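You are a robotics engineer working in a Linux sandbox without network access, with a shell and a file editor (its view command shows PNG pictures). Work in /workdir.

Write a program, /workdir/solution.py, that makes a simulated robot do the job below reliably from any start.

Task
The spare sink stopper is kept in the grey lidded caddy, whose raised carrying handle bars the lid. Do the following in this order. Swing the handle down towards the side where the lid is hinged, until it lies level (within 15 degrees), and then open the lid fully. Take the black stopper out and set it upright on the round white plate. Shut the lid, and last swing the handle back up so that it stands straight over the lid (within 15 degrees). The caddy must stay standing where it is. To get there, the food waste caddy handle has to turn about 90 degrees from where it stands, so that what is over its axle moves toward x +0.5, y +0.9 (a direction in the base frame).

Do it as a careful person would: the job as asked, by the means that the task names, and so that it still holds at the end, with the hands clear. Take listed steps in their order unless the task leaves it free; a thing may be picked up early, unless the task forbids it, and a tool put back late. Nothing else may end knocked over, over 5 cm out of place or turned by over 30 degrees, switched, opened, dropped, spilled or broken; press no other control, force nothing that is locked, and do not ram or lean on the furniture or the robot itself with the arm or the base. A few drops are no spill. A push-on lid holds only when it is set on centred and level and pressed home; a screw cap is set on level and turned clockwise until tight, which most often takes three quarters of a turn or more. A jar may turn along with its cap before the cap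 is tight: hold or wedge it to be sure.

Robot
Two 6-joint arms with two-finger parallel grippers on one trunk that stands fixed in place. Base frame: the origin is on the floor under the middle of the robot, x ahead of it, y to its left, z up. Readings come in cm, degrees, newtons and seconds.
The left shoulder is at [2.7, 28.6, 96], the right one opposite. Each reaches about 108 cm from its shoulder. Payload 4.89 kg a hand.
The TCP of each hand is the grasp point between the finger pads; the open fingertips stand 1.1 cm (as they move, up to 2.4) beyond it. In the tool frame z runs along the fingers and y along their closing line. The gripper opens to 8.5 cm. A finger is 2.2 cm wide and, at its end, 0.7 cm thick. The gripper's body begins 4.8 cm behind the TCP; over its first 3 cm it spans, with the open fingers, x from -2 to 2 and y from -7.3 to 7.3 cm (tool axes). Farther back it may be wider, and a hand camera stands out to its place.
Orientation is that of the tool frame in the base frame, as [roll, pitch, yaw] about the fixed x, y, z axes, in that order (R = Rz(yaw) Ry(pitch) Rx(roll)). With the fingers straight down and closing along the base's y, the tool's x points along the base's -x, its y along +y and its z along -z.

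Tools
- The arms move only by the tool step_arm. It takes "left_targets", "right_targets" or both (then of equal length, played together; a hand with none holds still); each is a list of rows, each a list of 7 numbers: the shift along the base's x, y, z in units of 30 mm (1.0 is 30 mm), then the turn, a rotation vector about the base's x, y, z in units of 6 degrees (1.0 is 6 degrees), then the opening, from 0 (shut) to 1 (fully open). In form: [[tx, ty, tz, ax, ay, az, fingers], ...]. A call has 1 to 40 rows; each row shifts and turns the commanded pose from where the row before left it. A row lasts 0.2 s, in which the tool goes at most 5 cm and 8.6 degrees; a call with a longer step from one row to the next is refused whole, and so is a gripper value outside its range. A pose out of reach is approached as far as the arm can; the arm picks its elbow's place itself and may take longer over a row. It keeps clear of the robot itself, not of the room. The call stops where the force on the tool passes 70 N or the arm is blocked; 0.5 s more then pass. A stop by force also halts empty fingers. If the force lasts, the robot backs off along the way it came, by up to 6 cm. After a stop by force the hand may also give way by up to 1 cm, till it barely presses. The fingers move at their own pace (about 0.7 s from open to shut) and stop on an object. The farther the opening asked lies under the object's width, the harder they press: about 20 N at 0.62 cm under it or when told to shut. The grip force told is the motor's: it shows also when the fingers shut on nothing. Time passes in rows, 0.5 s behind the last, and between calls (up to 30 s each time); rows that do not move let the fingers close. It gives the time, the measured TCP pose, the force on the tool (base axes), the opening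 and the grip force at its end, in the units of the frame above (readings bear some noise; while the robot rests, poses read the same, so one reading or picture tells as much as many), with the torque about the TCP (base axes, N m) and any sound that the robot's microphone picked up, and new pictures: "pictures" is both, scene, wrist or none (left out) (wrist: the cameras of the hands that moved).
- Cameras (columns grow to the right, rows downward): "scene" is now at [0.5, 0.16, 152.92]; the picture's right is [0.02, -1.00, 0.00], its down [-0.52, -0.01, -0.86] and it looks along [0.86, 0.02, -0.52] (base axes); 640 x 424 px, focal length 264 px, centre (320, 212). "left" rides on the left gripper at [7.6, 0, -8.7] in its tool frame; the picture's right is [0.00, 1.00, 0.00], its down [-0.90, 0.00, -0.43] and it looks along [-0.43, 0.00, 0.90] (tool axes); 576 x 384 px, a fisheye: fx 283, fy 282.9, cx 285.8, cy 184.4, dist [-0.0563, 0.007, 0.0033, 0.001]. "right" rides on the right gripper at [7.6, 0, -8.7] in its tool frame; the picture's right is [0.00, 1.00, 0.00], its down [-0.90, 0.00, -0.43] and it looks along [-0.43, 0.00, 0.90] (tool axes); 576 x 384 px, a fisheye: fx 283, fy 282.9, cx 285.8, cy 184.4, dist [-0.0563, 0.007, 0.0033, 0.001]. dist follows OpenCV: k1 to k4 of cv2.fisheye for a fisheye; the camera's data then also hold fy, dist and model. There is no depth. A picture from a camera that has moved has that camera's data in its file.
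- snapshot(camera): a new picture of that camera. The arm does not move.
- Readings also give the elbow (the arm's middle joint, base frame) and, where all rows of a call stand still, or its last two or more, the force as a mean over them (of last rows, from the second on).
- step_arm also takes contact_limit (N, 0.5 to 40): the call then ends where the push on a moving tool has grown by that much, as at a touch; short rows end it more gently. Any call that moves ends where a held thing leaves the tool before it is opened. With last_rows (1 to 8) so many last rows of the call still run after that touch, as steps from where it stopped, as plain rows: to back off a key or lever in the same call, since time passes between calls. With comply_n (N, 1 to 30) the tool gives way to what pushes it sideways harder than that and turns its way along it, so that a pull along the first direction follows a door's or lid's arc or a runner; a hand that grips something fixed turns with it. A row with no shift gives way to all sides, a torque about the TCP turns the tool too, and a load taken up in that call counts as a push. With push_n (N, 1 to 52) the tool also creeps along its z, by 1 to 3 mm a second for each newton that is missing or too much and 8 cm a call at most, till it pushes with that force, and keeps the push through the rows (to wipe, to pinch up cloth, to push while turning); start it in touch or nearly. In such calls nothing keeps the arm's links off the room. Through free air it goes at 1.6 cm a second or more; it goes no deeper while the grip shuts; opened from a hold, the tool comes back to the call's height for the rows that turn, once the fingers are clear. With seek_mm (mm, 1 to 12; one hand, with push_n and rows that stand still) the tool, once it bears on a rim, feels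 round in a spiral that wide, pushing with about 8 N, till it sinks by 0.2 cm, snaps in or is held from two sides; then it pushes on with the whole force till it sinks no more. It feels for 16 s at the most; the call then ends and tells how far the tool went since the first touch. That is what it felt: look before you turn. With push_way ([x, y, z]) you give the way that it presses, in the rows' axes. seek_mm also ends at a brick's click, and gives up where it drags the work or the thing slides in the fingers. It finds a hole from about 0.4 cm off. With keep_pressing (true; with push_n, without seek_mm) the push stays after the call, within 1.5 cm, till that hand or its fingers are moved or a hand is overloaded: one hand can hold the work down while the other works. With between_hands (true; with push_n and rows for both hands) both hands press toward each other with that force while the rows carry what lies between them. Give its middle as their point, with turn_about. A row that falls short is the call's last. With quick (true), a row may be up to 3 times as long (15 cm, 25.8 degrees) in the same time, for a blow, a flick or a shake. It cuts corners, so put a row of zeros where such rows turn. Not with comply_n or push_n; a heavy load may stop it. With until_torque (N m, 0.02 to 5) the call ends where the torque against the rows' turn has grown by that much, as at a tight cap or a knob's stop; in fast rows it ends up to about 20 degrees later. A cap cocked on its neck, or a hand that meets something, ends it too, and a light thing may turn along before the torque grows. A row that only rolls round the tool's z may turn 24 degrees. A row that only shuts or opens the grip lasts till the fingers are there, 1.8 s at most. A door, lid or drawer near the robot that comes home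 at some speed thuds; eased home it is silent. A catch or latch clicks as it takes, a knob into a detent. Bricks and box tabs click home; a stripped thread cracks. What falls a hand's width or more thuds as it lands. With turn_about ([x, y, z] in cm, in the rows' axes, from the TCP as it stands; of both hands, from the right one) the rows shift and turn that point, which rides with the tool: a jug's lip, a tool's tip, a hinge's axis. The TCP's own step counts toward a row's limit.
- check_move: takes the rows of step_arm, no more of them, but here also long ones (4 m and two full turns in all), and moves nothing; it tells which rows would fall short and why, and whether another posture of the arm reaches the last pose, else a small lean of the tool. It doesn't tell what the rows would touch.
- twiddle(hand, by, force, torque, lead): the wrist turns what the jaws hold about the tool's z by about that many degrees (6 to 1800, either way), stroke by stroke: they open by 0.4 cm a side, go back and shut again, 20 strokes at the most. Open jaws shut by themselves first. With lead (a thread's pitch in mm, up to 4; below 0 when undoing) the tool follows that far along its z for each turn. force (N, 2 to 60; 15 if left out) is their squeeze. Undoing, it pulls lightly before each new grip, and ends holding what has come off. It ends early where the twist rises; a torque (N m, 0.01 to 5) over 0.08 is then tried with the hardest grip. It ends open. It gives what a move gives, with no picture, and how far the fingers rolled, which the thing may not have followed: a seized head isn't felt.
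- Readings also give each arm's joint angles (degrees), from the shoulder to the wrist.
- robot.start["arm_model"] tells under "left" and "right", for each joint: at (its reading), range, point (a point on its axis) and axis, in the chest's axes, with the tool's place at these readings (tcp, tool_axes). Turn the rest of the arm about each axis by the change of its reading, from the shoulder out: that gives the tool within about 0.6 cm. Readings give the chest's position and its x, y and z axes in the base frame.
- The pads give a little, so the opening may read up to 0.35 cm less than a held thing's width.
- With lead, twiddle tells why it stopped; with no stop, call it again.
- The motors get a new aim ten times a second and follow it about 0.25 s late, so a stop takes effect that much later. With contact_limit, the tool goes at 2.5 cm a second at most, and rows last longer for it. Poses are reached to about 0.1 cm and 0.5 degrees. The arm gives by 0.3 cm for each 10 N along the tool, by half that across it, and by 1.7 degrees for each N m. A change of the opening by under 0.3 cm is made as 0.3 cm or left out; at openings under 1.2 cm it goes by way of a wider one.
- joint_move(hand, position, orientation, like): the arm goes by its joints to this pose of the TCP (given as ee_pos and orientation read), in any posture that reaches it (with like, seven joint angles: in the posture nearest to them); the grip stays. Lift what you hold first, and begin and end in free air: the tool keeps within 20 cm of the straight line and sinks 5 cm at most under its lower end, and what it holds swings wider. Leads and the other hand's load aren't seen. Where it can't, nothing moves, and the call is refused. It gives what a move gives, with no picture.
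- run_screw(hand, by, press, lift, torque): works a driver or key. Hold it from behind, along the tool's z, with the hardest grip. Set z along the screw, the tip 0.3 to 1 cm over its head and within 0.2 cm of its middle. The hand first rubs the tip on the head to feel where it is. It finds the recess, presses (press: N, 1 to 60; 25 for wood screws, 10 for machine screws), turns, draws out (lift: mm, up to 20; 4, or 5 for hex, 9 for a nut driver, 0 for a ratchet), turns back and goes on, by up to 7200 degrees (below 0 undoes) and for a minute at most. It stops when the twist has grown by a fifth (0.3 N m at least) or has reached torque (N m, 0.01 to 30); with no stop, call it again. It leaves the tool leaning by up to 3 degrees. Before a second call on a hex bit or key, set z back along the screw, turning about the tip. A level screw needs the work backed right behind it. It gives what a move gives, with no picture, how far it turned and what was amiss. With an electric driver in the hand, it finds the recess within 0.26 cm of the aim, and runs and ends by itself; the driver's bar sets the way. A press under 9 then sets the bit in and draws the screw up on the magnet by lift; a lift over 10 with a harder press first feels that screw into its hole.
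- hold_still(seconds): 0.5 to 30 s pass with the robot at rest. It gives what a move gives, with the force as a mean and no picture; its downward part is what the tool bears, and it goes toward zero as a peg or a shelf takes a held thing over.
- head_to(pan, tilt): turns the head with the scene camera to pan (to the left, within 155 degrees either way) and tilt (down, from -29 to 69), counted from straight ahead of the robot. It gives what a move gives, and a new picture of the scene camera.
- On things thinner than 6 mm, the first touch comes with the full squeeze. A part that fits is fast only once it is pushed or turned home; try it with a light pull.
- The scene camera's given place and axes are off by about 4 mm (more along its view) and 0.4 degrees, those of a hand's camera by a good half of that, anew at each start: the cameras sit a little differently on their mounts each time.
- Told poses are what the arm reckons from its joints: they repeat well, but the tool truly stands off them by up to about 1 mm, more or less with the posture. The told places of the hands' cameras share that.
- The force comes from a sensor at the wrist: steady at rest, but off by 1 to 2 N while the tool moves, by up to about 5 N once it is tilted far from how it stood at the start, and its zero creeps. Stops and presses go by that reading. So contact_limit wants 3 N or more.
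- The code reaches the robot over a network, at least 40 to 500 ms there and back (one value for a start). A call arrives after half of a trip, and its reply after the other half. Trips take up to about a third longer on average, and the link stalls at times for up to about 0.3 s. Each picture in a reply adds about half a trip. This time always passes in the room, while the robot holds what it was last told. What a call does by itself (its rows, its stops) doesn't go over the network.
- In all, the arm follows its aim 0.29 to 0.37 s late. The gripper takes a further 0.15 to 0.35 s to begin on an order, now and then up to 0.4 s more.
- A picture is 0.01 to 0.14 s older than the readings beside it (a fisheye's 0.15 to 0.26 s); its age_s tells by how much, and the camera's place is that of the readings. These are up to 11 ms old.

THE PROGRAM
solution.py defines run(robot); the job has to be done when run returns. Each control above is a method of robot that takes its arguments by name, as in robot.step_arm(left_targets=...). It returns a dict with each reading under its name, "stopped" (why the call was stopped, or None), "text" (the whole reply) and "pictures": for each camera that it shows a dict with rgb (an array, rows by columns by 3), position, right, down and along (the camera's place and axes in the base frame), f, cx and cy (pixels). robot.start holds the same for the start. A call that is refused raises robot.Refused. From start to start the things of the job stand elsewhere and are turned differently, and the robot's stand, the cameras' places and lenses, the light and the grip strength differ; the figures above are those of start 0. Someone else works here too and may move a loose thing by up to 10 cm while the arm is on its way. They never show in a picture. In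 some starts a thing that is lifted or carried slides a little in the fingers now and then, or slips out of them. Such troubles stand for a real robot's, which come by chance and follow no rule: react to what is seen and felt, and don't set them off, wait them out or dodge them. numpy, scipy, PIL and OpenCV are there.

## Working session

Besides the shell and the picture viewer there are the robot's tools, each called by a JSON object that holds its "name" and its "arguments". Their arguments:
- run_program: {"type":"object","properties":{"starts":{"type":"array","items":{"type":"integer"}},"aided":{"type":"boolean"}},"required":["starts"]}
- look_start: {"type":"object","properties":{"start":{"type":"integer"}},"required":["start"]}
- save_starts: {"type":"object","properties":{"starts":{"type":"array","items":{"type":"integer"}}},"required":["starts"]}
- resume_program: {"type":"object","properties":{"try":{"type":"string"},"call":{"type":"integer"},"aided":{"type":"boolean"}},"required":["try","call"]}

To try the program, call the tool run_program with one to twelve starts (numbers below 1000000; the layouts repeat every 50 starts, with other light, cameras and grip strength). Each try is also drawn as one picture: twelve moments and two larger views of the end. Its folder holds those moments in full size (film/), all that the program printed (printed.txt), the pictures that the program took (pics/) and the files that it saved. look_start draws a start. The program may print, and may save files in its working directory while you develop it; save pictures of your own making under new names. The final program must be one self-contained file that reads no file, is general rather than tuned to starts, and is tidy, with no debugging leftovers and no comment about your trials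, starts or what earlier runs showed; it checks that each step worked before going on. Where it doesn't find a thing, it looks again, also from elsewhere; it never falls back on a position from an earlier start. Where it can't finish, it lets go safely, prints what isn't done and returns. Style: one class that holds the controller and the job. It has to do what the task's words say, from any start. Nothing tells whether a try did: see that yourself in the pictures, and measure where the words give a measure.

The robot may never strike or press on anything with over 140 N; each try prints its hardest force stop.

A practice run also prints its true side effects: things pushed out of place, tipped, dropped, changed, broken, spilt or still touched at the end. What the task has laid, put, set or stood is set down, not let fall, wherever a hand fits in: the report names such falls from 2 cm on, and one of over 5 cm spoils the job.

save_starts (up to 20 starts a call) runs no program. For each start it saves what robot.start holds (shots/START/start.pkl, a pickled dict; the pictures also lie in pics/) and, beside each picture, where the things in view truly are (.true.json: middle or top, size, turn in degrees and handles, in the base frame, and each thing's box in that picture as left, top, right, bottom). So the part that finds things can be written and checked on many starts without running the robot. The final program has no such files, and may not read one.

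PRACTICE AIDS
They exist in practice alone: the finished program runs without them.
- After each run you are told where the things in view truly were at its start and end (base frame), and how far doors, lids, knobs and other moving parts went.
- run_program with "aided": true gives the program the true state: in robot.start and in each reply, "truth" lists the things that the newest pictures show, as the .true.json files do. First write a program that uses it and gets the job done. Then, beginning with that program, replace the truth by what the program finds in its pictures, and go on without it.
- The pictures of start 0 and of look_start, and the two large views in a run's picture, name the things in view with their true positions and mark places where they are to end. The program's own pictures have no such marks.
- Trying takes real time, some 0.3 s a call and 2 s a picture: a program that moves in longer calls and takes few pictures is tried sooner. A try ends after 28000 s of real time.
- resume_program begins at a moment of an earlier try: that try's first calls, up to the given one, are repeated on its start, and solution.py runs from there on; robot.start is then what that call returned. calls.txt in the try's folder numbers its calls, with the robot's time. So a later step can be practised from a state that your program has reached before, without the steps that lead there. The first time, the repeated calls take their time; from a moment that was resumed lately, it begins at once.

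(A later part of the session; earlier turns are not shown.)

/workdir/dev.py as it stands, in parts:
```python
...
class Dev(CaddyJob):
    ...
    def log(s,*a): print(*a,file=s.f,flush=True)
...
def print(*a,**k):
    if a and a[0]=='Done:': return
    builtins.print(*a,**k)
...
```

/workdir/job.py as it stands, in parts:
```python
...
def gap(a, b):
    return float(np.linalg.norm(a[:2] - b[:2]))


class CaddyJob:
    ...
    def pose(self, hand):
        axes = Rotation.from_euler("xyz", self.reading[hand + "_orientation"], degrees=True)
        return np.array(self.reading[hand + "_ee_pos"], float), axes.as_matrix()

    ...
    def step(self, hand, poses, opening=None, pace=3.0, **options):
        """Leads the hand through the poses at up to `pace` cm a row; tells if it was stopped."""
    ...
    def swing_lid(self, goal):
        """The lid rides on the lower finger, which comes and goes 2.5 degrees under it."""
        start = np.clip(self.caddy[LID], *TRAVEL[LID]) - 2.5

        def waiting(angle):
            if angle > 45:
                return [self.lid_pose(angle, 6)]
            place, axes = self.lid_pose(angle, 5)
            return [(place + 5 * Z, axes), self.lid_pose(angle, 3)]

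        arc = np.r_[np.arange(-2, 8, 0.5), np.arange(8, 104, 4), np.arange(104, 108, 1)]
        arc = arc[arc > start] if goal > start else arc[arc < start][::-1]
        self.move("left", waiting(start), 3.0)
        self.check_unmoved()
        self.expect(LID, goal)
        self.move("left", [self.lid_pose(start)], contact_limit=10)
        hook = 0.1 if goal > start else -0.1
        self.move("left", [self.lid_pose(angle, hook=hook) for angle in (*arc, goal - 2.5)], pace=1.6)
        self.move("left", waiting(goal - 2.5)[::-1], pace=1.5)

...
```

```bash
cd /workdir; cat dev.py; ls runs; cat runs/010_start27/printed.txt; sed -n 1,200p runs/010_start27/log.txt | cut -c1-220 | tail -60
```

```text
np.set_printoptions(suppress=True,linewidth=200,precision=2)
class Tap:
    def __init__(s,robot,log): s.r=robot; s.log=log; s.start=robot.start; s.Refused=robot.Refused; s.truth={}; s.note(robot.start); s.n=0
    def note(s,rep):
        t=rep.get('truth')
        if t:
            if isinstance(t,dict): t=t.get('things',t)
            for x in t: s.truth[x['name']]=x
    def __getattr__(s,name):
        f=getattr(s.r,name)
        def g(**kw):
            rep=f(**kw); s.note(rep); s.n+=1
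            if name=='step_arm':
                h='left' if 'left_targets' in kw else 'right'
                snd=[l for l in rep['text'].split('\n') if 'heard' in l.lower()]
                s.log(f"#{s.n} t={rep['t']} {h} n={len(kw[h+'_targets'])} p={rep[h+'_ee_pos']} F={rep[h+'_contact_force']} w={rep[h+'_grip_width']}/{rep[h+'_finger_force']} q={[round(q) for q in rep[h+'_joint angles']]}",'STOP '+str(rep['stopped']) if rep['stopped'] else '',snd or '')
                if snd: print(f"#{s.n}",snd)
            return rep
        return g
class Dev(CaddyJob):
    def __init__(s,robot):
        s.f=open('log.txt','w'); super().__init__(Tap(robot,s.log))
    def log(s,*a): print(*a,file=s.f,flush=True)
    def fit(s,*a):
        r=super().fit(*a); s.shares.append(round(float(r.share),2)); return r
    def track(s):
        s.shares=[]; ok=super().track(); T=s.robot.truth; e=''
        if 'food waste caddy handle' in T:
            h=T['food waste caddy handle']; e=f"err {(s.caddy[:3]+[0,0,16]-h['pivot'])@turn(Z,-30)} true {h['now']} {T['food waste caddy lid']['now']} {h['pivot']}"
        s.log('  track',ok,s.shares,s.caddy[:6],e); return ok
    def search_place(s,caddy,views,shifts,step,yaws):
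        r=super().search_place(caddy,views,shifts,step,yaws)
        if len(views)>1: s.log('  place',r[0][:4],round(r[1],2))
        return r
    def find_round(s,score,views,around,half,step,height,least):
        c=super().find_round(score,views,around,half,step,height,-9)
        sc=round(float(np.mean([s.visible_mean(score(v,c[None,None])) for v in views])),2)
        t=s.robot.truth.get('side plate' if 'plate' in score.__name__ else 'sink stopper',{})
        s.log('  round',score.__name__,c,sc,t.get('centre'),t.get('yaw'),t.get('tilt'))
        return c if sc>least else None
    def spot_stopper(s,*a):
        ok=super().spot_stopper(*a); s.log('  stopper',ok,s.stopper); return ok
    def best_attitude(s,point,*a):
        r=super().best_attitude(point,*a); s.log('  attitude',r,round(s.room(point,*r),2)); return r
import builtins
def print(*a,**k):
    if a and a[0]=='Done:': return
    builtins.print(*a,**k)
def run(robot):
    Dev(robot).run()
003_start0
004_start0
005_start22
006_start1
006_start2
006_start3
006_start30
006_start6
006_start9
007_start1
007_start6
008_start22
008_start4
009_start10
009_start11
009_start12
009_start13
009_start14
009_start15
009_start16
009_start17
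009_start18
009_start5
009_start7
009_start8
010_start16
010_start19
010_start20
010_start21
010_start23
010_start24
010_start25
010_start26
010_start27
010_start28
010_start29
010_start31
#58 ['heard: thud']
  place [ 66.82   4.99  91.54 -29.95] 0.27
#24 t=63.8 left n=1 p=[60.17, -4.83, 111.48] F=[3.3, 1.6, -5.0] w=2.96/0.1 q=[44, 34, 0, 99, 213, 134, 95]  
#25 t=72.7 left n=40 p=[70.56, 13.15, 130.77] F=[0.9, -0.1, -5.3] w=2.96/0.0 q=[6, 5, 0, 90, 152, 68, 155]  
#26 t=75.3 left n=9 p=[74.36, 19.61, 129.61] F=[0.6, -0.6, -6.4] w=2.96/0.0 q=[-6, 9, 0, 88, 148, 49, 163]  
#27 t=77.2 left n=5 p=[75.05, 21.01, 135.49] F=[0.7, -0.6, -6.9] w=2.96/0.0 q=[-7, 9, 0, 79, 138, 48, 162]  
#28 t=83.1 left n=25 p=[47.83, 14.5, 130.99] F=[1.6, 0.7, -1.8] w=8.53/0.0 q=[18, -16, 0, 93, 110, 92, 2]  
  track True [0.7, 0.7, 0.7] [ 66.87   5.07  91.52 -29.71  94.4  108.68] err [-0.14 -0.01  0.02] true -94.0 108.0 [67.0, 5.0, 107.5]
#30 t=87.4 left n=5 p=[46.57, 28.06, 132.04] F=[0.2, -0.4, -1.8] w=8.53/0.0 q=[-9, -22, 0, 89, 88, 75, -36]  
#31 t=90.6 right n=12 p=[66.15, 5.09, 117.29] F=[-0.2, 0.1, 0.3] w=3.96/0.1 q=[31, 31, 0, 50, 94, 99, -84]  
  round stopper_score [67.57  4.87 92.32] 0.75 [67.0, 5.0, 92.8] -90.0 0
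  stopper True namespace(place=array([67.57,  4.87, 92.32]), fin=np.int64(93))
  attitude [-70.   4.   0.] 1.05
#33 t=93.8 right n=5 p=[67.34, 4.9, 109.36] F=[-0.5, 0.0, 0.8] w=2.96/0.2 q=[29, 36, 0, 50, 91, 94, -81]  
  round stopper_score [67.47  4.87 92.32] 0.79 [67.0, 5.0, 92.8] -90.0 0
  stopper True namespace(place=array([67.47,  4.87, 92.32]), fin=np.int64(90))
  attitude [-70.   4.   0.] 1.11
#35 t=96.3 right n=4 p=[67.43, 5.04, 104.4] F=[-0.1, 0.2, 0.4] w=2.96/0.0 q=[29, 40, 0, 50, 89, 94, -82]  
  round stopper_score [67.37  4.97 92.32] 0.88 [67.0, 5.0, 92.8] -90.0 0
  stopper True namespace(place=array([67.37,  4.97, 92.32]), fin=np.int64(93))
#37 t=100.4 right n=3 p=[67.32, 5.14, 97.39] F=[-0.1, 0.6, 0.5] w=2.96/0.1 q=[29, 41, 0, 58, 98, 94, -81]  
#38 t=103.3 right n=11 p=[67.3, 5.14, 95.13] F=[0.2, 0.7, 0.7] w=2.96/0.0 q=[29, 42, 0, 60, 102, 94, -81] STOP stopped in row 10 (right hand): the force on the tool changed by as much as was asked; the commanded pose now
#39 t=105.7 right n=5 p=[67.27, 5.13, 95.23] F=[-1.2, -0.3, 2.2] w=0.4/36.1 q=[29, 42, 0, 60, 102, 94, -82]  
#40 t=109.0 right n=12 p=[66.9, 4.83, 117.26] F=[-0.4, 0.3, -0.4] w=0.4/36.1 q=[29, 31, 0, 50, 95, 94, -81]  
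  attitude [-65.   4.   0.] 23.08
#41 t=114.7 right n=24 p=[52.31, -33.83, 104.54] F=[-0.1, 0.2, 0.1] w=0.4/36.2 q=[-5, -4, 0, 109, 107, 94, -120]  
  round plate_score [ 53.   -33.8   93.42] 0.61 [52.8, -34.0, 92.5] -7.0 0
#43 t=116.4 right n=2 p=[52.98, -33.69, 101.91] F=[-0.2, 0.2, 0.3] w=0.4/35.8 q=[-4, -2, 0, 111, 111, 94, -120]  
#44 t=118.7 right n=2 p=[53.01, -33.66, 98.37] F=[0.1, 0.2, -0.1] w=0.4/35.9 q=[-4, 0, 0, 115, 116, 94, -120]  
#45 t=121.6 right n=14 p=[52.97, -33.65, 95.94] F=[0.4, -0.6, 0.9] w=0.4/35.9 q=[-4, 1, 0, 117, 120, 94, -120] STOP stopped in row 11 (right hand): the force on the tool changed by as much as was asked; the commanded pos
#46 t=124.1 right n=5 p=[52.97, -33.65, 95.94] F=[0.0, -0.1, 0.2] w=2.48/0.0 q=[-4, 1, 0, 117, 120, 94, -120]  
#47 t=125.9 right n=5 p=[52.91, -33.65, 108.51] F=[-0.2, 0.5, -0.1] w=2.48/0.0 q=[-4, -5, 0, 104, 101, 94, -120]  
#48 t=127.8 right n=2 p=[52.68, -33.5, 109.41] F=[-0.2, 0.4, 0.1] w=8.53/0.1 q=[-2, -8, 0, 107, 108, 97, -117]  
  round plate_score [ 52.8  -34.    93.42] 0.5 [52.8, -34.0, 92.5] -7.0 0
  round stopper_score [ 53.8  -33.7   92.32] 0.98 [53.4, -33.5, 93.1] -65.0 0
  stopper True namespace(place=array([ 53.8 , -33.7 ,  92.32]), fin=np.int64(114))
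#50 t=129.9 right n=3 p=[52.72, -33.51, 117.45] F=[0.0, 0.4, 0.1] w=8.53/0.1 q=[-2, -8, 0, 96, 96, 97, -117]  
#51 t=132.7 right n=10 p=[55.82, -26.38, 129.93] F=[-0.5, 0.4, 0.0] w=8.53/0.0 q=[-15, -7, 0, 82, 78, 52, -85]  
#52 t=134.6 left n=5 p=[47.81, 14.38, 130.96] F=[1.1, 1.1, -2.0] w=8.53/0.1 q=[19, -16, 0, 93, 110, 92, 3]  
  track True [0.7, 0.7, 0.7] [ 66.88   5.04  91.5  -29.75  94.32 108.61] err [-0.12 -0.03  0.  ] true -94.0 108.0 [67.0, 5.0, 107.5]
#54 t=142.7 left n=25 p=[75.04, 21.18, 135.4] F=[-0.1, -0.7, -6.1] w=3.04/0.0 q=[-7, 9, 0, 79, 138, 48, 162]  
  place [ 67.48   5.04  91.5  -29.75] 0.52
  place [ 67.68   5.04  91.5  -29.75] 0.46
#57 t=147.2 left n=3 p=[74.27, 19.73, 129.7] F=[-0.1, -0.5, -5.7] w=3.04/0.0 q=[-6, 8, 0, 88, 148, 49, 164]  
#58 t=156.1 left n=40 p=[60.29, -4.88, 112.55] F=[3.0, 1.7, -4.5] w=3.04/0.3 q=[43, 32, 0, 99, 210, 132, 99]  ['heard: thud']
#59 t=158.4 left n=7 p=[60.21, -4.99, 111.19] F=[3.7, 1.6, -4.7] w=3.04/0.0 q=[44, 35, 0, 98, 214, 133, 94]  
#60 t=160.5 left n=6 p=[57.83, -9.15, 116.08] F=[3.5, 2.2, -5.2] w=3.04/0.0 q=[48, 33, 0, 92, 204, 139, 96]  
#61 t=164.4 left n=15 p=[62.47, 2.54, 126.09] F=[0.0, 0.3, 0.8] w=8.48/0.0 q=[25, 29, 0, 37, 70, 95, 46]  
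  track True [0.82, 0.82, 0.78] [ 66.88   5.03  91.51 -29.97  93.1    0.77] err [-0.12 -0.04  0.01] true -94.0 -0.0 [67.0, 5.0, 107.5]
#63 t=169.0 left n=8 p=[57.99, 14.28, 128.59] F=[0.9, -0.4, -1.1] w=8.48/0.1 q=[13, 5, 0, 69, 88, 85, -19]  
  track True [0.84, 0.84, 0.84] [ 66.85   5.02  91.47 -29.87  93.56  -0.11] err [-0.14 -0.06 -0.03] true -94.0 -0.0 [67.0, 5.0, 107.5]
#65 t=174.1 left n=12 p=[63.6, 28.2, 110.48] F=[-2.3, -2.8, -7.0] w=3.25/0.2 q=[-22, 12, 0, 94, 76, 32, -52]  
  place [ 66.85   5.02  91.47 -29.87] 0.44
  place [ 66.85   5.02  91.47 -29.87] 0.44
#68 t=178.7 left n=3 p=[64.08, 21.88, 107.39] F=[-2.8, -2.5, -7.5] w=3.25/0.0 q=[-15, 13, 0, 100, 93, 29, -40]  
#69 t=181.0 left n=5 p=[64.08, 21.88, 107.4] F=[-2.6, -2.6, -7.2] w=2.24/0.0 q=[-15, 13, 0, 100, 92, 29, -40]  
#70 t=185.9 left n=20 p=[57.28, 10.01, 120.9] F=[1.1, 0.8, -2.4] w=2.24/0.1 q=[17, -2, 0, 94, 123, 85, -12]  
#71 t=188.2 left n=5 p=[57.27, 9.99, 120.92] F=[1.2, 0.9, -2.4] w=4.24/0.1 q=[17, -2, 0, 94, 123, 85, -12]  
#72 t=190.2 left n=6 p=[54.51, 12.19, 126.86] F=[0.5, 0.1, -2.5] w=4.24/0.1 q=[14, -6, 0, 89, 112, 82, -13]  
#73 t=192.3 left n=3 p=[57.81, 14.3, 128.5] F=[0.6, 0.2, -1.0] w=8.53/0.0 q=[13, 5, 0, 69, 88, 85, -19]  
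  track True [0.89, 0.89, 0.89] [ 66.85   4.89  91.47 -29.65   0.04  -0.15] err [-0.13 -0.08 -0.03] true -0.0 -0.0 [67.0, 4.9, 107.5]
```

```bash
cd /workdir; sed -n 326,475p job.py
```

```text
        shift, twist = caddy[MOUNT].reshape(2, 3) @ view.axes
        axes = view.axes @ Rotation.from_rotvec(twist, degrees=True).as_matrix().T
        return SimpleNamespace(**{**vars(view), "eye": view.eye + shift, "axes": axes})

    def search_place(self, caddy, views, shifts, step, yaws):
        """The best of the shifted and turned caddies, and its score."""
        best, best_score = caddy, -np.inf
        for yaw in yaws:
            guess = caddy.copy()
            guess[YAW] += yaw
            scores = 0
            for view in views:
                points, normals, _ = self.outline(guess, view.eye, 1.5)
                found = self.contrast(view, points + shifts[:, None], 0.65 * step * normals, 0.25)
                scores = scores + np.nan_to_num(np.maximum(found, -0.5)).mean(1) / len(views)
            if scores.max() > best_score:
                guess[PLACE] += shifts[scores.argmax()]
                best, best_score = guess, scores.max()
        return best, best_score

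    def search_angle(self, caddy, view, joint):
        """The caddy with the handle or lid at the angle that the view bears out best."""
        def score(guess):
            points, normals, _ = self.outline(guess, view.eye, 1.0)
            return np.nansum(np.maximum(self.contrast(view, points, 0.3 * normals, 0.25), 0) - 0.25)

        low, high = TRAVEL[joint]
        guesses = np.tile(caddy, ((high - low) // 2 + 1, 1))
        guesses[:, joint] = range(low, high + 1, 2)
        return max(guesses, key=score)

    def edge_offsets(self, view, points, normals, reach):
        """For each point the way to the nearest clear edge in pixels, and that edge's strength."""
        pixel = np.linalg.norm(points - view.eye, axis=1) / view.focal[0]
        offsets = np.arange(-reach - 1.5, reach + 1.6, 0.5)
        grey = self.brightness(
            view, points[:, None] + normals[:, None] * np.outer(pixel, offsets)[..., None])
        slope = grey[:, 4:] - grey[:, :-4]
        seen = np.isfinite(slope[:, slope.shape[1] // 2])
        strength = np.nan_to_num(2 * slope / (grey[:, 4:] + grey[:, :-4]))[:, 1:-1]
        slope, offsets = np.nan_to_num(slope), offsets[3:-3]
        before, here, after = slope[:, :-2], slope[:, 1:-1], slope[:, 2:]
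        strength *= (here >= before) & (here > after)
        merit = np.minimum(strength, 0.15 + 0.2 * strength) * (1 - 0.5 * (offsets / reach) ** 2)
        peak = offsets + np.clip((before - after) / np.minimum(before - 2 * here + after, -1e-6), -1, 1) / 4
        best = np.arange(len(points)), merit.argmax(1)
        return peak[best], np.where(seen, strength[best], np.nan), pixel

    def fit(self, caddy, picture):
        """Draws a guess of the caddy onto the picture's edges, as an iterated Kalman update."""
        drift = np.array([0.04, 0.04, 0.02, 0.1, 20, 20] + [0] * 6)
        if gap(caddy, self.caddy) > 1.5:
            drift[[0, 1, YAW]] = 5, 5, 15
        prior = np.linalg.inv(self.covariance + np.diag(drift ** 2))
        for reach in (8, 8, 6, 6, 5, 4, 4, 3, 3, 3):
            view = self.remounted(picture, caddy)
            points, normals, joints = self.outline(caddy, view.eye)
            offsets, strengths, pixel = self.edge_offsets(view, points, normals, reach)
            origin, axes = self.frame(caddy)

            def moment(about):
                return np.radians(np.cross(points - about, normals))

            swings = [(joints == joint) * (moment(origin + axes @ pivot) @ -axes[:, 0])
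                      for joint, pivot in PIVOTS.items()]
            slopes = np.column_stack([normals, moment(origin) @ Z, *swings, -normals @ view.axes.T,
                                      -moment(view.eye) @ view.axes.T]) / pixel[:, None]
            weights = np.clip((np.nan_to_num(strengths) - 0.03) / 0.07, 0, 1) / 6
            weights /= (1 + (offsets / (0.3 * reach)) ** 2) ** 2
            information = prior + slopes.T @ (slopes * weights[:, None])
            pull = slopes.T @ (weights * offsets) + prior @ (self.caddy - caddy)
            caddy = caddy + np.linalg.solve(information, pull)
        matched = np.sum((np.abs(offsets) < 1.5) & (strengths > 0.04))
        return SimpleNamespace(caddy=caddy, covariance=np.linalg.inv(information),
                               share=matched / max(np.isfinite(strengths).sum(), 100))

    def track(self):
        """Updates the estimate from the left camera; tells whether the caddy was recognised."""
        picture = self.look("left")
        view = self.remounted(picture, self.caddy)
        for half, step, yaws in ((2.4, 0.4, range(-6, 7, 2)), (12, 0.8, range(-24, 25, 4))):
            guess, _ = self.search_place(self.caddy, [view], grid(half, half, step), step, yaws)
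            best = self.fit(guess, picture)
            for joint in (LID, HANDLE):
                other = self.fit(self.search_angle(best.caddy, view, joint), picture)
                best = max(best, other, key=lambda fit: fit.share)
            if best.share > CADDY_FITS:
                self.caddy, self.covariance = best.caddy, best.covariance
                return True
        return False

    def expect(self, joint, angle):
        """Notes that a joint is being swung, which may also nudge the caddy."""
        self.caddy[joint] = angle
        self.covariance[[0, 1, YAW], [0, 1, YAW]] += 1, 1, 9

    def check_unmoved(self):
        """A last look from afar, with the left hand about to touch the caddy."""
        views = [self.look("scene"), self.look("right")]
        _, here = self.search_place(self.caddy, views, grid(1.2, 1.2, 0.6), 0.8, (0,))
        moved, there = self.search_place(self.caddy, views, grid(12, 12, 0.8), 0.8, range(-12, 13, 6))
        if there > max(here + 0.1, CADDY_FOUND) and gap(moved, self.caddy) > 1.5:
            self.caddy = moved
            self.covariance[[0, 1, YAW], [0, 1, YAW]] += 4, 4, 25
            raise RuntimeError("the caddy has been moved")

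    def viewpoint(self, name):
        """The tool's pose that puts its camera at a viewpoint, with the fingers over the camera."""
        eye, target = np.array(VIEWPOINTS[name], float)
        along = (target - eye) / np.linalg.norm(target - eye)
        right = np.cross(Z, along) / np.linalg.norm(np.cross(Z, along))
        axes = np.c_[right, np.cross(along, right), along] @ CAMERA_AXES
        return self.in_base(eye - axes @ CAMERA_PLACE, axes)

    def survey(self, first):
        """Measures the caddy, its handle and its lid; from other viewpoints too if need be."""
        for name in dict.fromkeys((first, "side", "wide", "top")):
            self.move("left", [self.viewpoint(name)], FULL_OPENING)
            if self.track():
                return
        raise RuntimeError("the caddy is not recognised")

    def find_caddy(self, views):
        """Searches the counter for the shut caddy; tells whether it was found."""
        guess = np.zeros(12)
        guess[PLACE] = COUNTER_MIDDLE
        guess[YAW] = np.degrees(np.arctan2(SWING[1], SWING[0])) - 90
        guess, _ = self.search_place(guess, views, grid(*COUNTER_HALF, 1.2), 1.2, range(-60, 61, 10))
        self.caddy, score = self.search_place(guess, views, grid(2, 2, 0.7), 0.7, range(-9, 10, 3))
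        self.covariance = np.diag(np.array([2, 2, 0.3, 5, 5, 5] + [0.25] * 6) ** 2)
        return score > CADDY_FOUND

    # ------------------------------------------- finding the plate and the stopper

    def find_round(self, score, views, around, half, step, height, least):
        """The centre of the best round thing near a point, or None if it scores too little."""
        centre = np.r_[around[:2], self.caddy[PLACE][2] + height]
        for shifts in (grid(*half, step), grid(step, step, step / 4)):
            centres = centre + shifts
            scores = np.mean([self.visible_mean(score(view, centres[:, None])) for view in views], 0)
            centre = centres[scores.argmax()]
        return centre if scores.max() > least else None

    def plate_score(self, view, centres):
        """A faint, clean edge all round the rim, with nothing busy inside."""
        out = directions(np.arange(0, 360, 7.5))
        along = np.cross(Z, out)
        edge = self.contrast(view, centres + 9.9 * out, -0.5 * out, 0.06)
        ragged = np.abs(self.contrast(view, centres + 9.9 * out, 0.5 * along, 0.12))
        busy = np.abs(self.contrast(view, centres + 7.4 * out, out + along, 0.4))
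```

```bash
cd /workdir; for s in 009_start16 009_start18 010_start16 010_start27 010_start26 010_start28; do echo == $s; grep -n -B3 -A3 -E "n=40" runs/$s/log.txt | tail -7 | cut -c1-200; done
```

```text
== 009_start16
66-  place [ 62.76  10.77  91.55 -29.73] 0.48
67-  place [ 62.96  10.17  91.55 -29.73] 0.47
68-#57 t=163.3 left n=3 p=[69.53, 24.84, 129.65] F=[1.5, -2.1, -0.3] w=3.04/0.0 q=[-13, 0, 0, 96, 143, 44, 157]  
69:#58 t=172.4 left n=40 p=[55.67, 0.38, 112.73] F=[1.5, -2.4, 0.4] w=3.04/0.3 q=[42, 25, 0, 111, 215, 132, 98]  
70-#59 t=174.9 left n=7 p=[55.61, 0.31, 111.39] F=[1.8, -2.9, 0.7] w=3.04/0.0 q=[43, 28, 0, 111, 219, 133, 94]  ['heard: thud']
71-#60 t=177.2 left n=6 p=[53.14, -3.98, 116.07] F=[1.9, -2.7, 0.2] w=3.04/0.0 q=[48, 25, 0, 105, 210, 138, 96]  
72-#61 t=181.4 left n=15 p=[57.55, 7.57, 126.27] F=[-0.5, -0.4, 0.0] w=8.52/0.0 q=[23, 16, 0, 55, 76, 94, 44]  
== 009_start18
66-  place [ 62.01  10.12  91.52 -29.91] 0.61
67-  place [ 62.01  10.12  91.52 -29.91] 0.61
68-#57 t=143.6 left n=2 p=[69.41, 24.74, 129.66] F=[-2.3, 1.2, 0.1] w=3.04/0.1 q=[-13, 0, 0, 97, 143, 44, 157]  
69:#58 t=152.4 left n=40 p=[55.56, 0.48, 112.6] F=[-4.1, -0.6, 1.3] w=3.04/0.2 q=[42, 24, 0, 112, 214, 132, 99]  
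70-#59 t=154.6 left n=7 p=[55.49, 0.32, 111.32] F=[-3.8, -0.4, 1.6] w=3.04/0.1 q=[43, 27, 0, 111, 219, 132, 94]  ['heard: thud']
71-#60 t=156.8 left n=7 p=[52.9, -3.98, 116.05] F=[-3.1, -0.8, 0.7] w=3.04/0.1 q=[49, 26, 0, 105, 211, 139, 95]  
72-#61 t=160.6 left n=15 p=[57.56, 7.59, 126.22] F=[-0.8, -1.0, 0.1] w=8.51/0.0 q=[23, 16, 0, 55, 76, 94, 44]  
== 010_start16
66-  place [ 62.75  10.76  91.56 -29.87] 0.48
67-  place [ 62.15  10.16  91.56 -29.87] 0.46
68-#57 t=161.9 left n=3 p=[69.59, 24.88, 129.58] F=[1.5, -1.2, -0.2] w=3.04/0.0 q=[-13, 0, 0, 96, 143, 44, 157]  
69:#58 t=171.1 left n=40 p=[55.55, 0.22, 112.69] F=[2.0, -3.0, 0.6] w=3.04/0.5 q=[42, 24, 0, 111, 214, 131, 99]  
70-#59 t=173.6 left n=7 p=[55.49, 0.17, 111.29] F=[1.1, -2.7, 0.8] w=3.04/0.1 q=[43, 27, 0, 111, 219, 132, 94]  
71-#60 t=175.9 left n=6 p=[53.06, -3.98, 116.14] F=[1.4, -2.8, 0.3] w=3.04/0.1 q=[48, 25, 0, 105, 210, 139, 96]  
72-#61 t=179.9 left n=15 p=[57.59, 7.59, 126.22] F=[-0.1, -0.3, 0.4] w=8.52/0.1 q=[23, 16, 0, 55, 76, 94, 43]  
== 010_start27
66-  place [ 67.48   5.04  91.5  -29.75] 0.52
67-  place [ 67.68   5.04  91.5  -29.75] 0.46
68-#57 t=147.2 left n=3 p=[74.27, 19.73, 129.7] F=[-0.1, -0.5, -5.7] w=3.04/0.0 q=[-6, 8, 0, 88, 148, 49, 164]  
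69:#58 t=156.1 left n=40 p=[60.29, -4.88, 112.55] F=[3.0, 1.7, -4.5] w=3.04/0.3 q=[43, 32, 0, 99, 210, 132, 99]  ['heard: thud']
70-#59 t=158.4 left n=7 p=[60.21, -4.99, 111.19] F=[3.7, 1.6, -4.7] w=3.04/0.0 q=[44, 35, 0, 98, 214, 133, 94]  
71-#60 t=160.5 left n=6 p=[57.83, -9.15, 116.08] F=[3.5, 2.2, -5.2] w=3.04/0.0 q=[48, 33, 0, 92, 204, 139, 96]  
72-#61 t=164.4 left n=15 p=[62.47, 2.54, 126.09] F=[0.0, 0.3, 0.8] w=8.48/0.0 q=[25, 29, 0, 37, 70, 95, 46]  
== 010_start26
66-  place [ 62.26   9.82  91.17 -29.92] 0.5
67-  place [ 62.26   9.82  91.17 -29.92] 0.5
68-#57 t=140.8 left n=3 p=[69.67, 24.48, 129.29] F=[-1.1, 2.7, 1.7] w=3.04/0.1 q=[-12, 1, 0, 97, 144, 44, 157]  
69:#58 t=149.5 left n=40 p=[55.64, -0.03, 112.22] F=[1.5, 4.6, 2.2] w=3.04/0.0 q=[43, 26, 0, 111, 215, 132, 98]  
70-#59 t=151.7 left n=7 p=[55.62, -0.16, 110.89] F=[1.6, 4.7, 2.1] w=3.04/0.2 q=[43, 28, 0, 110, 219, 133, 94]  
71-#60 t=153.6 left n=6 p=[53.1, -4.28, 115.75] F=[1.2, 4.4, 1.5] w=3.04/0.1 q=[48, 26, 0, 105, 210, 138, 96]  
72-#61 t=157.4 left n=15 p=[57.73, 7.3, 125.82] F=[0.3, 0.4, -0.2] w=8.48/0.1 q=[23, 16, 0, 56, 77, 94, 44]  
== 010_start28
66-  place [ 62.75   5.67  91.2  -29.92] 0.61
67-  place [ 62.15   5.87  91.2  -29.92] 0.59
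68-#57 t=144.8 left n=2 p=[69.5, 19.73, 129.38] F=[2.7, 2.5, -1.6] w=2.96/0.1 q=[-7, 2, 0, 96, 148, 48, 163]  
69:#58 t=153.7 left n=40 p=[55.55, -4.85, 112.28] F=[0.7, 2.2, -0.4] w=2.96/0.1 q=[47, 30, 0, 104, 211, 136, 100]  
70-#59 t=155.9 left n=7 p=[55.48, -4.92, 110.91] F=[1.9, 2.1, -0.2] w=2.96/0.1 q=[47, 32, 0, 104, 217, 137, 95]  
71-#60 t=158.0 left n=6 p=[53.11, -9.1, 115.79] F=[0.7, 2.1, -1.1] w=2.96/0.1 q=[52, 30, 0, 97, 206, 142, 97]  
72-#61 t=161.8 left n=15 p=[57.72, 2.64, 125.82] F=[-0.3, -0.3, -0.3] w=8.5/0.1 q=[27, 21, 0, 49, 74, 94, 48]  
```

```bash
cd /workdir; python - <<'E'
import pickle
for s in range(0,40):
    d=pickle.load(open(f'shots/{s}/start.pkl','rb'))
    import json,glob
    t=json.load(open(glob.glob(f'shots/{s}/pics/*scene.true.json')[0]))
    th={x['name']:x for x in (t['things'] if isinstance(t,dict) else t)}
    print(s,d['left_ee_pos'],th.get('food waste caddy handle',{}).get('pivot'),th.get('side plate',{}).get('centre'), [ (k,v.get('centre')) for k,v in th.items() if 'caddy' not in k and 'plate' not in k][:4])
E
```

```text
0 [32.15, 21.72, 140.94] [67.0, 10.0, 107.5] [55.4, -23.8, 92.5] []
1 [34.31, 18.18, 140.88] [62.0, 10.0, 107.5] [58.4, -18.1, 92.5] []
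2 [32.56, 21.14, 140.91] [57.0, 10.0, 107.5] [43.8, -33.6, 92.5] []
3 [36.8, 12.59, 140.98] [67.0, 5.0, 107.5] [50.7, -38.4, 92.5] []
4 [35.21, 16.23, 140.95] [67.0, 10.0, 107.5] [54.7, -33.3, 92.5] []
5 [35.36, 15.99, 140.93] [67.0, 10.0, 107.5] [52.1, -29.8, 92.5] []
6 [31.02, 23.34, 141.04] [57.0, 15.0, 107.5] [39.9, -30.8, 92.5] []
7 [33.04, 20.32, 140.92] [57.0, 10.0, 107.5] [44.9, -27.7, 92.5] []
8 [34.58, 17.63, 140.96] [62.0, 5.0, 107.5] [48.6, -31.6, 92.5] []
9 [36.41, 30.39, 140.95] [62.0, 15.0, 107.5] [65.0, -13.9, 92.5] []
10 [33.84, 19.03, 140.94] [67.0, 15.0, 107.5] [53.9, -25.3, 92.5] []
11 [33.46, 19.64, 143.6] [62.0, 10.0, 107.5] [48.8, -22.3, 92.5] []
12 [33.61, 19.42, 140.96] [62.0, 15.0, 107.5] [51.4, -23.9, 92.5] []
13 [31.23, 23.03, 143.92] [57.0, 10.0, 107.5] [63.0, -22.9, 92.5] []
14 [35.23, 16.24, 140.91] [67.0, 10.0, 107.5] [54.8, -34.2, 92.5] []
15 [32.54, 21.18, 140.92] [62.0, 15.0, 107.5] [49.8, -27.3, 92.5] []
16 [31.8, 22.24, 140.97] [62.0, 10.0, 107.5] [46.0, -31.9, 92.5] []
17 [34.97, 16.92, 140.88] [67.0, 10.0, 107.5] [67.7, -17.8, 92.5] []
18 [33.39, 19.77, 140.93] [62.0, 10.0, 107.5] [52.3, -17.7, 92.5] []
19 [34.43, 17.92, 140.98] [57.0, 10.0, 107.5] [40.8, -24.1, 92.5] []
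20 [35.62, 15.34, 140.96] [62.0, 5.0, 107.5] [47.3, -28.9, 92.5] []
21 [35.1, 16.56, 140.93] [62.0, 10.0, 107.5] [52.2, -34.1, 92.5] []
22 [30.72, 23.7, 140.93] [67.0, 15.0, 107.5] [71.3, -14.7, 92.5] []
23 [34.57, 17.6, 140.91] [67.0, 10.0, 107.5] [54.3, -25.3, 92.5] []
24 [32.1, 21.82, 140.95] [57.0, 15.0, 107.5] [43.1, -22.1, 92.5] []
25 [34.84, 17.09, 140.94] [62.0, 5.0, 107.5] [68.1, -24.5, 92.5] []
26 [33.91, 18.95, 140.94] [62.0, 10.0, 107.5] [46.6, -27.4, 92.5] []
27 [36.06, 14.18, 140.91] [67.0, 5.0, 107.5] [52.8, -34.0, 92.5] []
28 [35.71, 15.16, 140.93] [62.0, 5.0, 107.5] [59.9, -29.0, 92.5] []
29 [31.84, 22.21, 140.88] [62.0, 10.0, 107.5] [47.9, -29.4, 92.5] []
30 [35.19, 16.34, 140.94] [57.0, 5.0, 107.5] [47.2, -24.1, 92.5] []
31 [31.66, 22.42, 143.84] [62.0, 15.0, 107.5] [47.3, -22.5, 92.5] []
32 [34.84, 17.07, 143.79] [67.0, 10.0, 107.5] [52.3, -16.2, 92.5] []
33 [34.85, 17.14, 140.9] [57.0, 10.0, 107.5] [42.3, -33.2, 92.5] []
34 [34.74, 17.27, 140.91] [67.0, 10.0, 107.5] [56.4, -37.9, 92.5] []
35 [31.96, 22.0, 140.98] [62.0, 15.0, 107.5] [51.1, -12.2, 92.5] []
36 [31.48, 22.76, 140.91] [62.0, 10.0, 107.5] [50.9, -18.8, 92.5] []
37 [32.51, 21.19, 140.94] [62.0, 15.0, 107.5] [56.2, -16.7, 92.5] []
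38 [34.04, 18.73, 141.01] [67.0, 10.0, 107.5] [53.6, -36.6, 92.5] []
39 [35.93, 14.66, 140.92] [57.0, 5.0, 107.5] [46.6, -28.9, 92.5] []
```

```bash
cd /workdir; sed -i 's/hook = 0.1 if goal > start else -0.1/hook = 0.1 if goal > start else 0.0/' job.py
cat > faults.py <<'E'

class Faulty(Dev):
    def __init__(s,robot):
        super().__init__(robot); s.fault=FAULTS.get(tuple(robot.start['left_ee_pos']),''); s.armed=True; s.ncarry=0
        print('fault',s.fault)
    def fire(s,name):
        if s.armed and s.fault==name:
            s.armed=False; s.log('FAULT',name); return True
    def drop(s):
        s.robot.step_arm(right_targets=[[0,0,0,0,0,0,0.2]]*4)
        s.reading=s.robot.step_arm(right_targets=[[0,0,0,0,0,0,0]]*4)
    def carry(s,poses):
        s.ncarry+=1
        if s.ncarry==1 and s.fire('drop_low'):
            s.step('right',poses[:1],pace=2); s.drop(); poses=poses[1:]
        if s.ncarry==1 and s.fire('drop_high'):
            s.step('right',poses,pace=2); s.drop(); poses=poses[-1:]
        if s.ncarry==2:
            p,R=s.pose('right')
            if s.fire('drop_way'):
                s.step('right',poses[:1],pace=2); s.drop(); poses=poses[1:]
            for nm,fr in (('drop_rim',0.45),('drop_inner',0.2),('drop_outer',0.65)):
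                if s.fire(nm):
                    s.step('right',[(p+(poses[0][0]-p)*fr,R)],pace=2); s.drop()
            if s.fire('drop_edge'):
                a,b=poses[0][0],poses[1][0]; f=max(0,1-9/gap(a,b))
                s.step('right',[poses[0],(a+(b-a)*f,poses[1][1])],pace=2); s.drop(); poses=poses[1:]
            if s.fire('drop_plate'):
                s.step('right',poses,pace=2); s.drop(); poses=poses[1:]
        super().carry(poses)
    def take_stopper(s):
        if s.fire('plate+'): s.plate=s.plate+[7,7,0]
        if s.fire('plate-'): s.plate=s.plate+[-7,-7,0]
        if s.fire('plate_far'): s.plate=s.plate+[16,-6,0]
        super().take_stopper()
    def swing_handle(s,goal):
        if s.fire('caddy'): s.caddy[:3]+=[-5,4,0]
        super().swing_handle(goal)
    def swing_lid(s,goal):
        if s.fire('caddy_lid'): s.caddy[:3]+=[-3,-3,0]
        super().swing_lid(goal)
    def move(s,hand,poses,*a,**k):
        if hand=='left' and len(poses)==20 and s.fire('handle_half'):
            super().move(hand,poses[:11],*a,**k); raise RuntimeError('injected')
        if hand=='left' and len(poses)>30 and s.fire('lid_half'):
            super().move(hand,poses[:42],*a,**k); raise RuntimeError('injected')
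        if hand=='left' and len(poses)>30 and s.fire('lid_low'):
            super().move(hand,poses[:24],*a,**k); raise RuntimeError('injected')
        super().move(hand,poses,*a,**k)
    def find_caddy(s,views):
        if s.fault=='blind' and s.armed:
            s.armed=False; return False
        return super().find_caddy(views)
    def find_plate(s,views):
        if s.fault=='blind':
            for v in views: v.grey=v.grey*0+100
        super().find_plate(views)
def run(robot):
    Faulty(robot).run()
E
cat > mk.py <<'E'
import sys,pickle
F={}
for a in sys.argv[1:]:
    s,n=a.split(':'); F[tuple(pickle.load(open(f'shots/{s}/start.pkl','rb'))['left_ee_pos'])]=n
open('solution.py','w').write(open('job.py').read()+open('dev.py').read()+f'\nFAULTS={F!r}\n'+open('faults.py').read())
E
python mk.py 1:drop_low 2:drop_high 3:drop_way 4:drop_plate 5:plate+ 6:caddy 7:handle_half 8:lid_half 9:blind 10:drop_rim 11:plate- 12:drop_edge; python -c "import solution"
```

```text
(no output)
```

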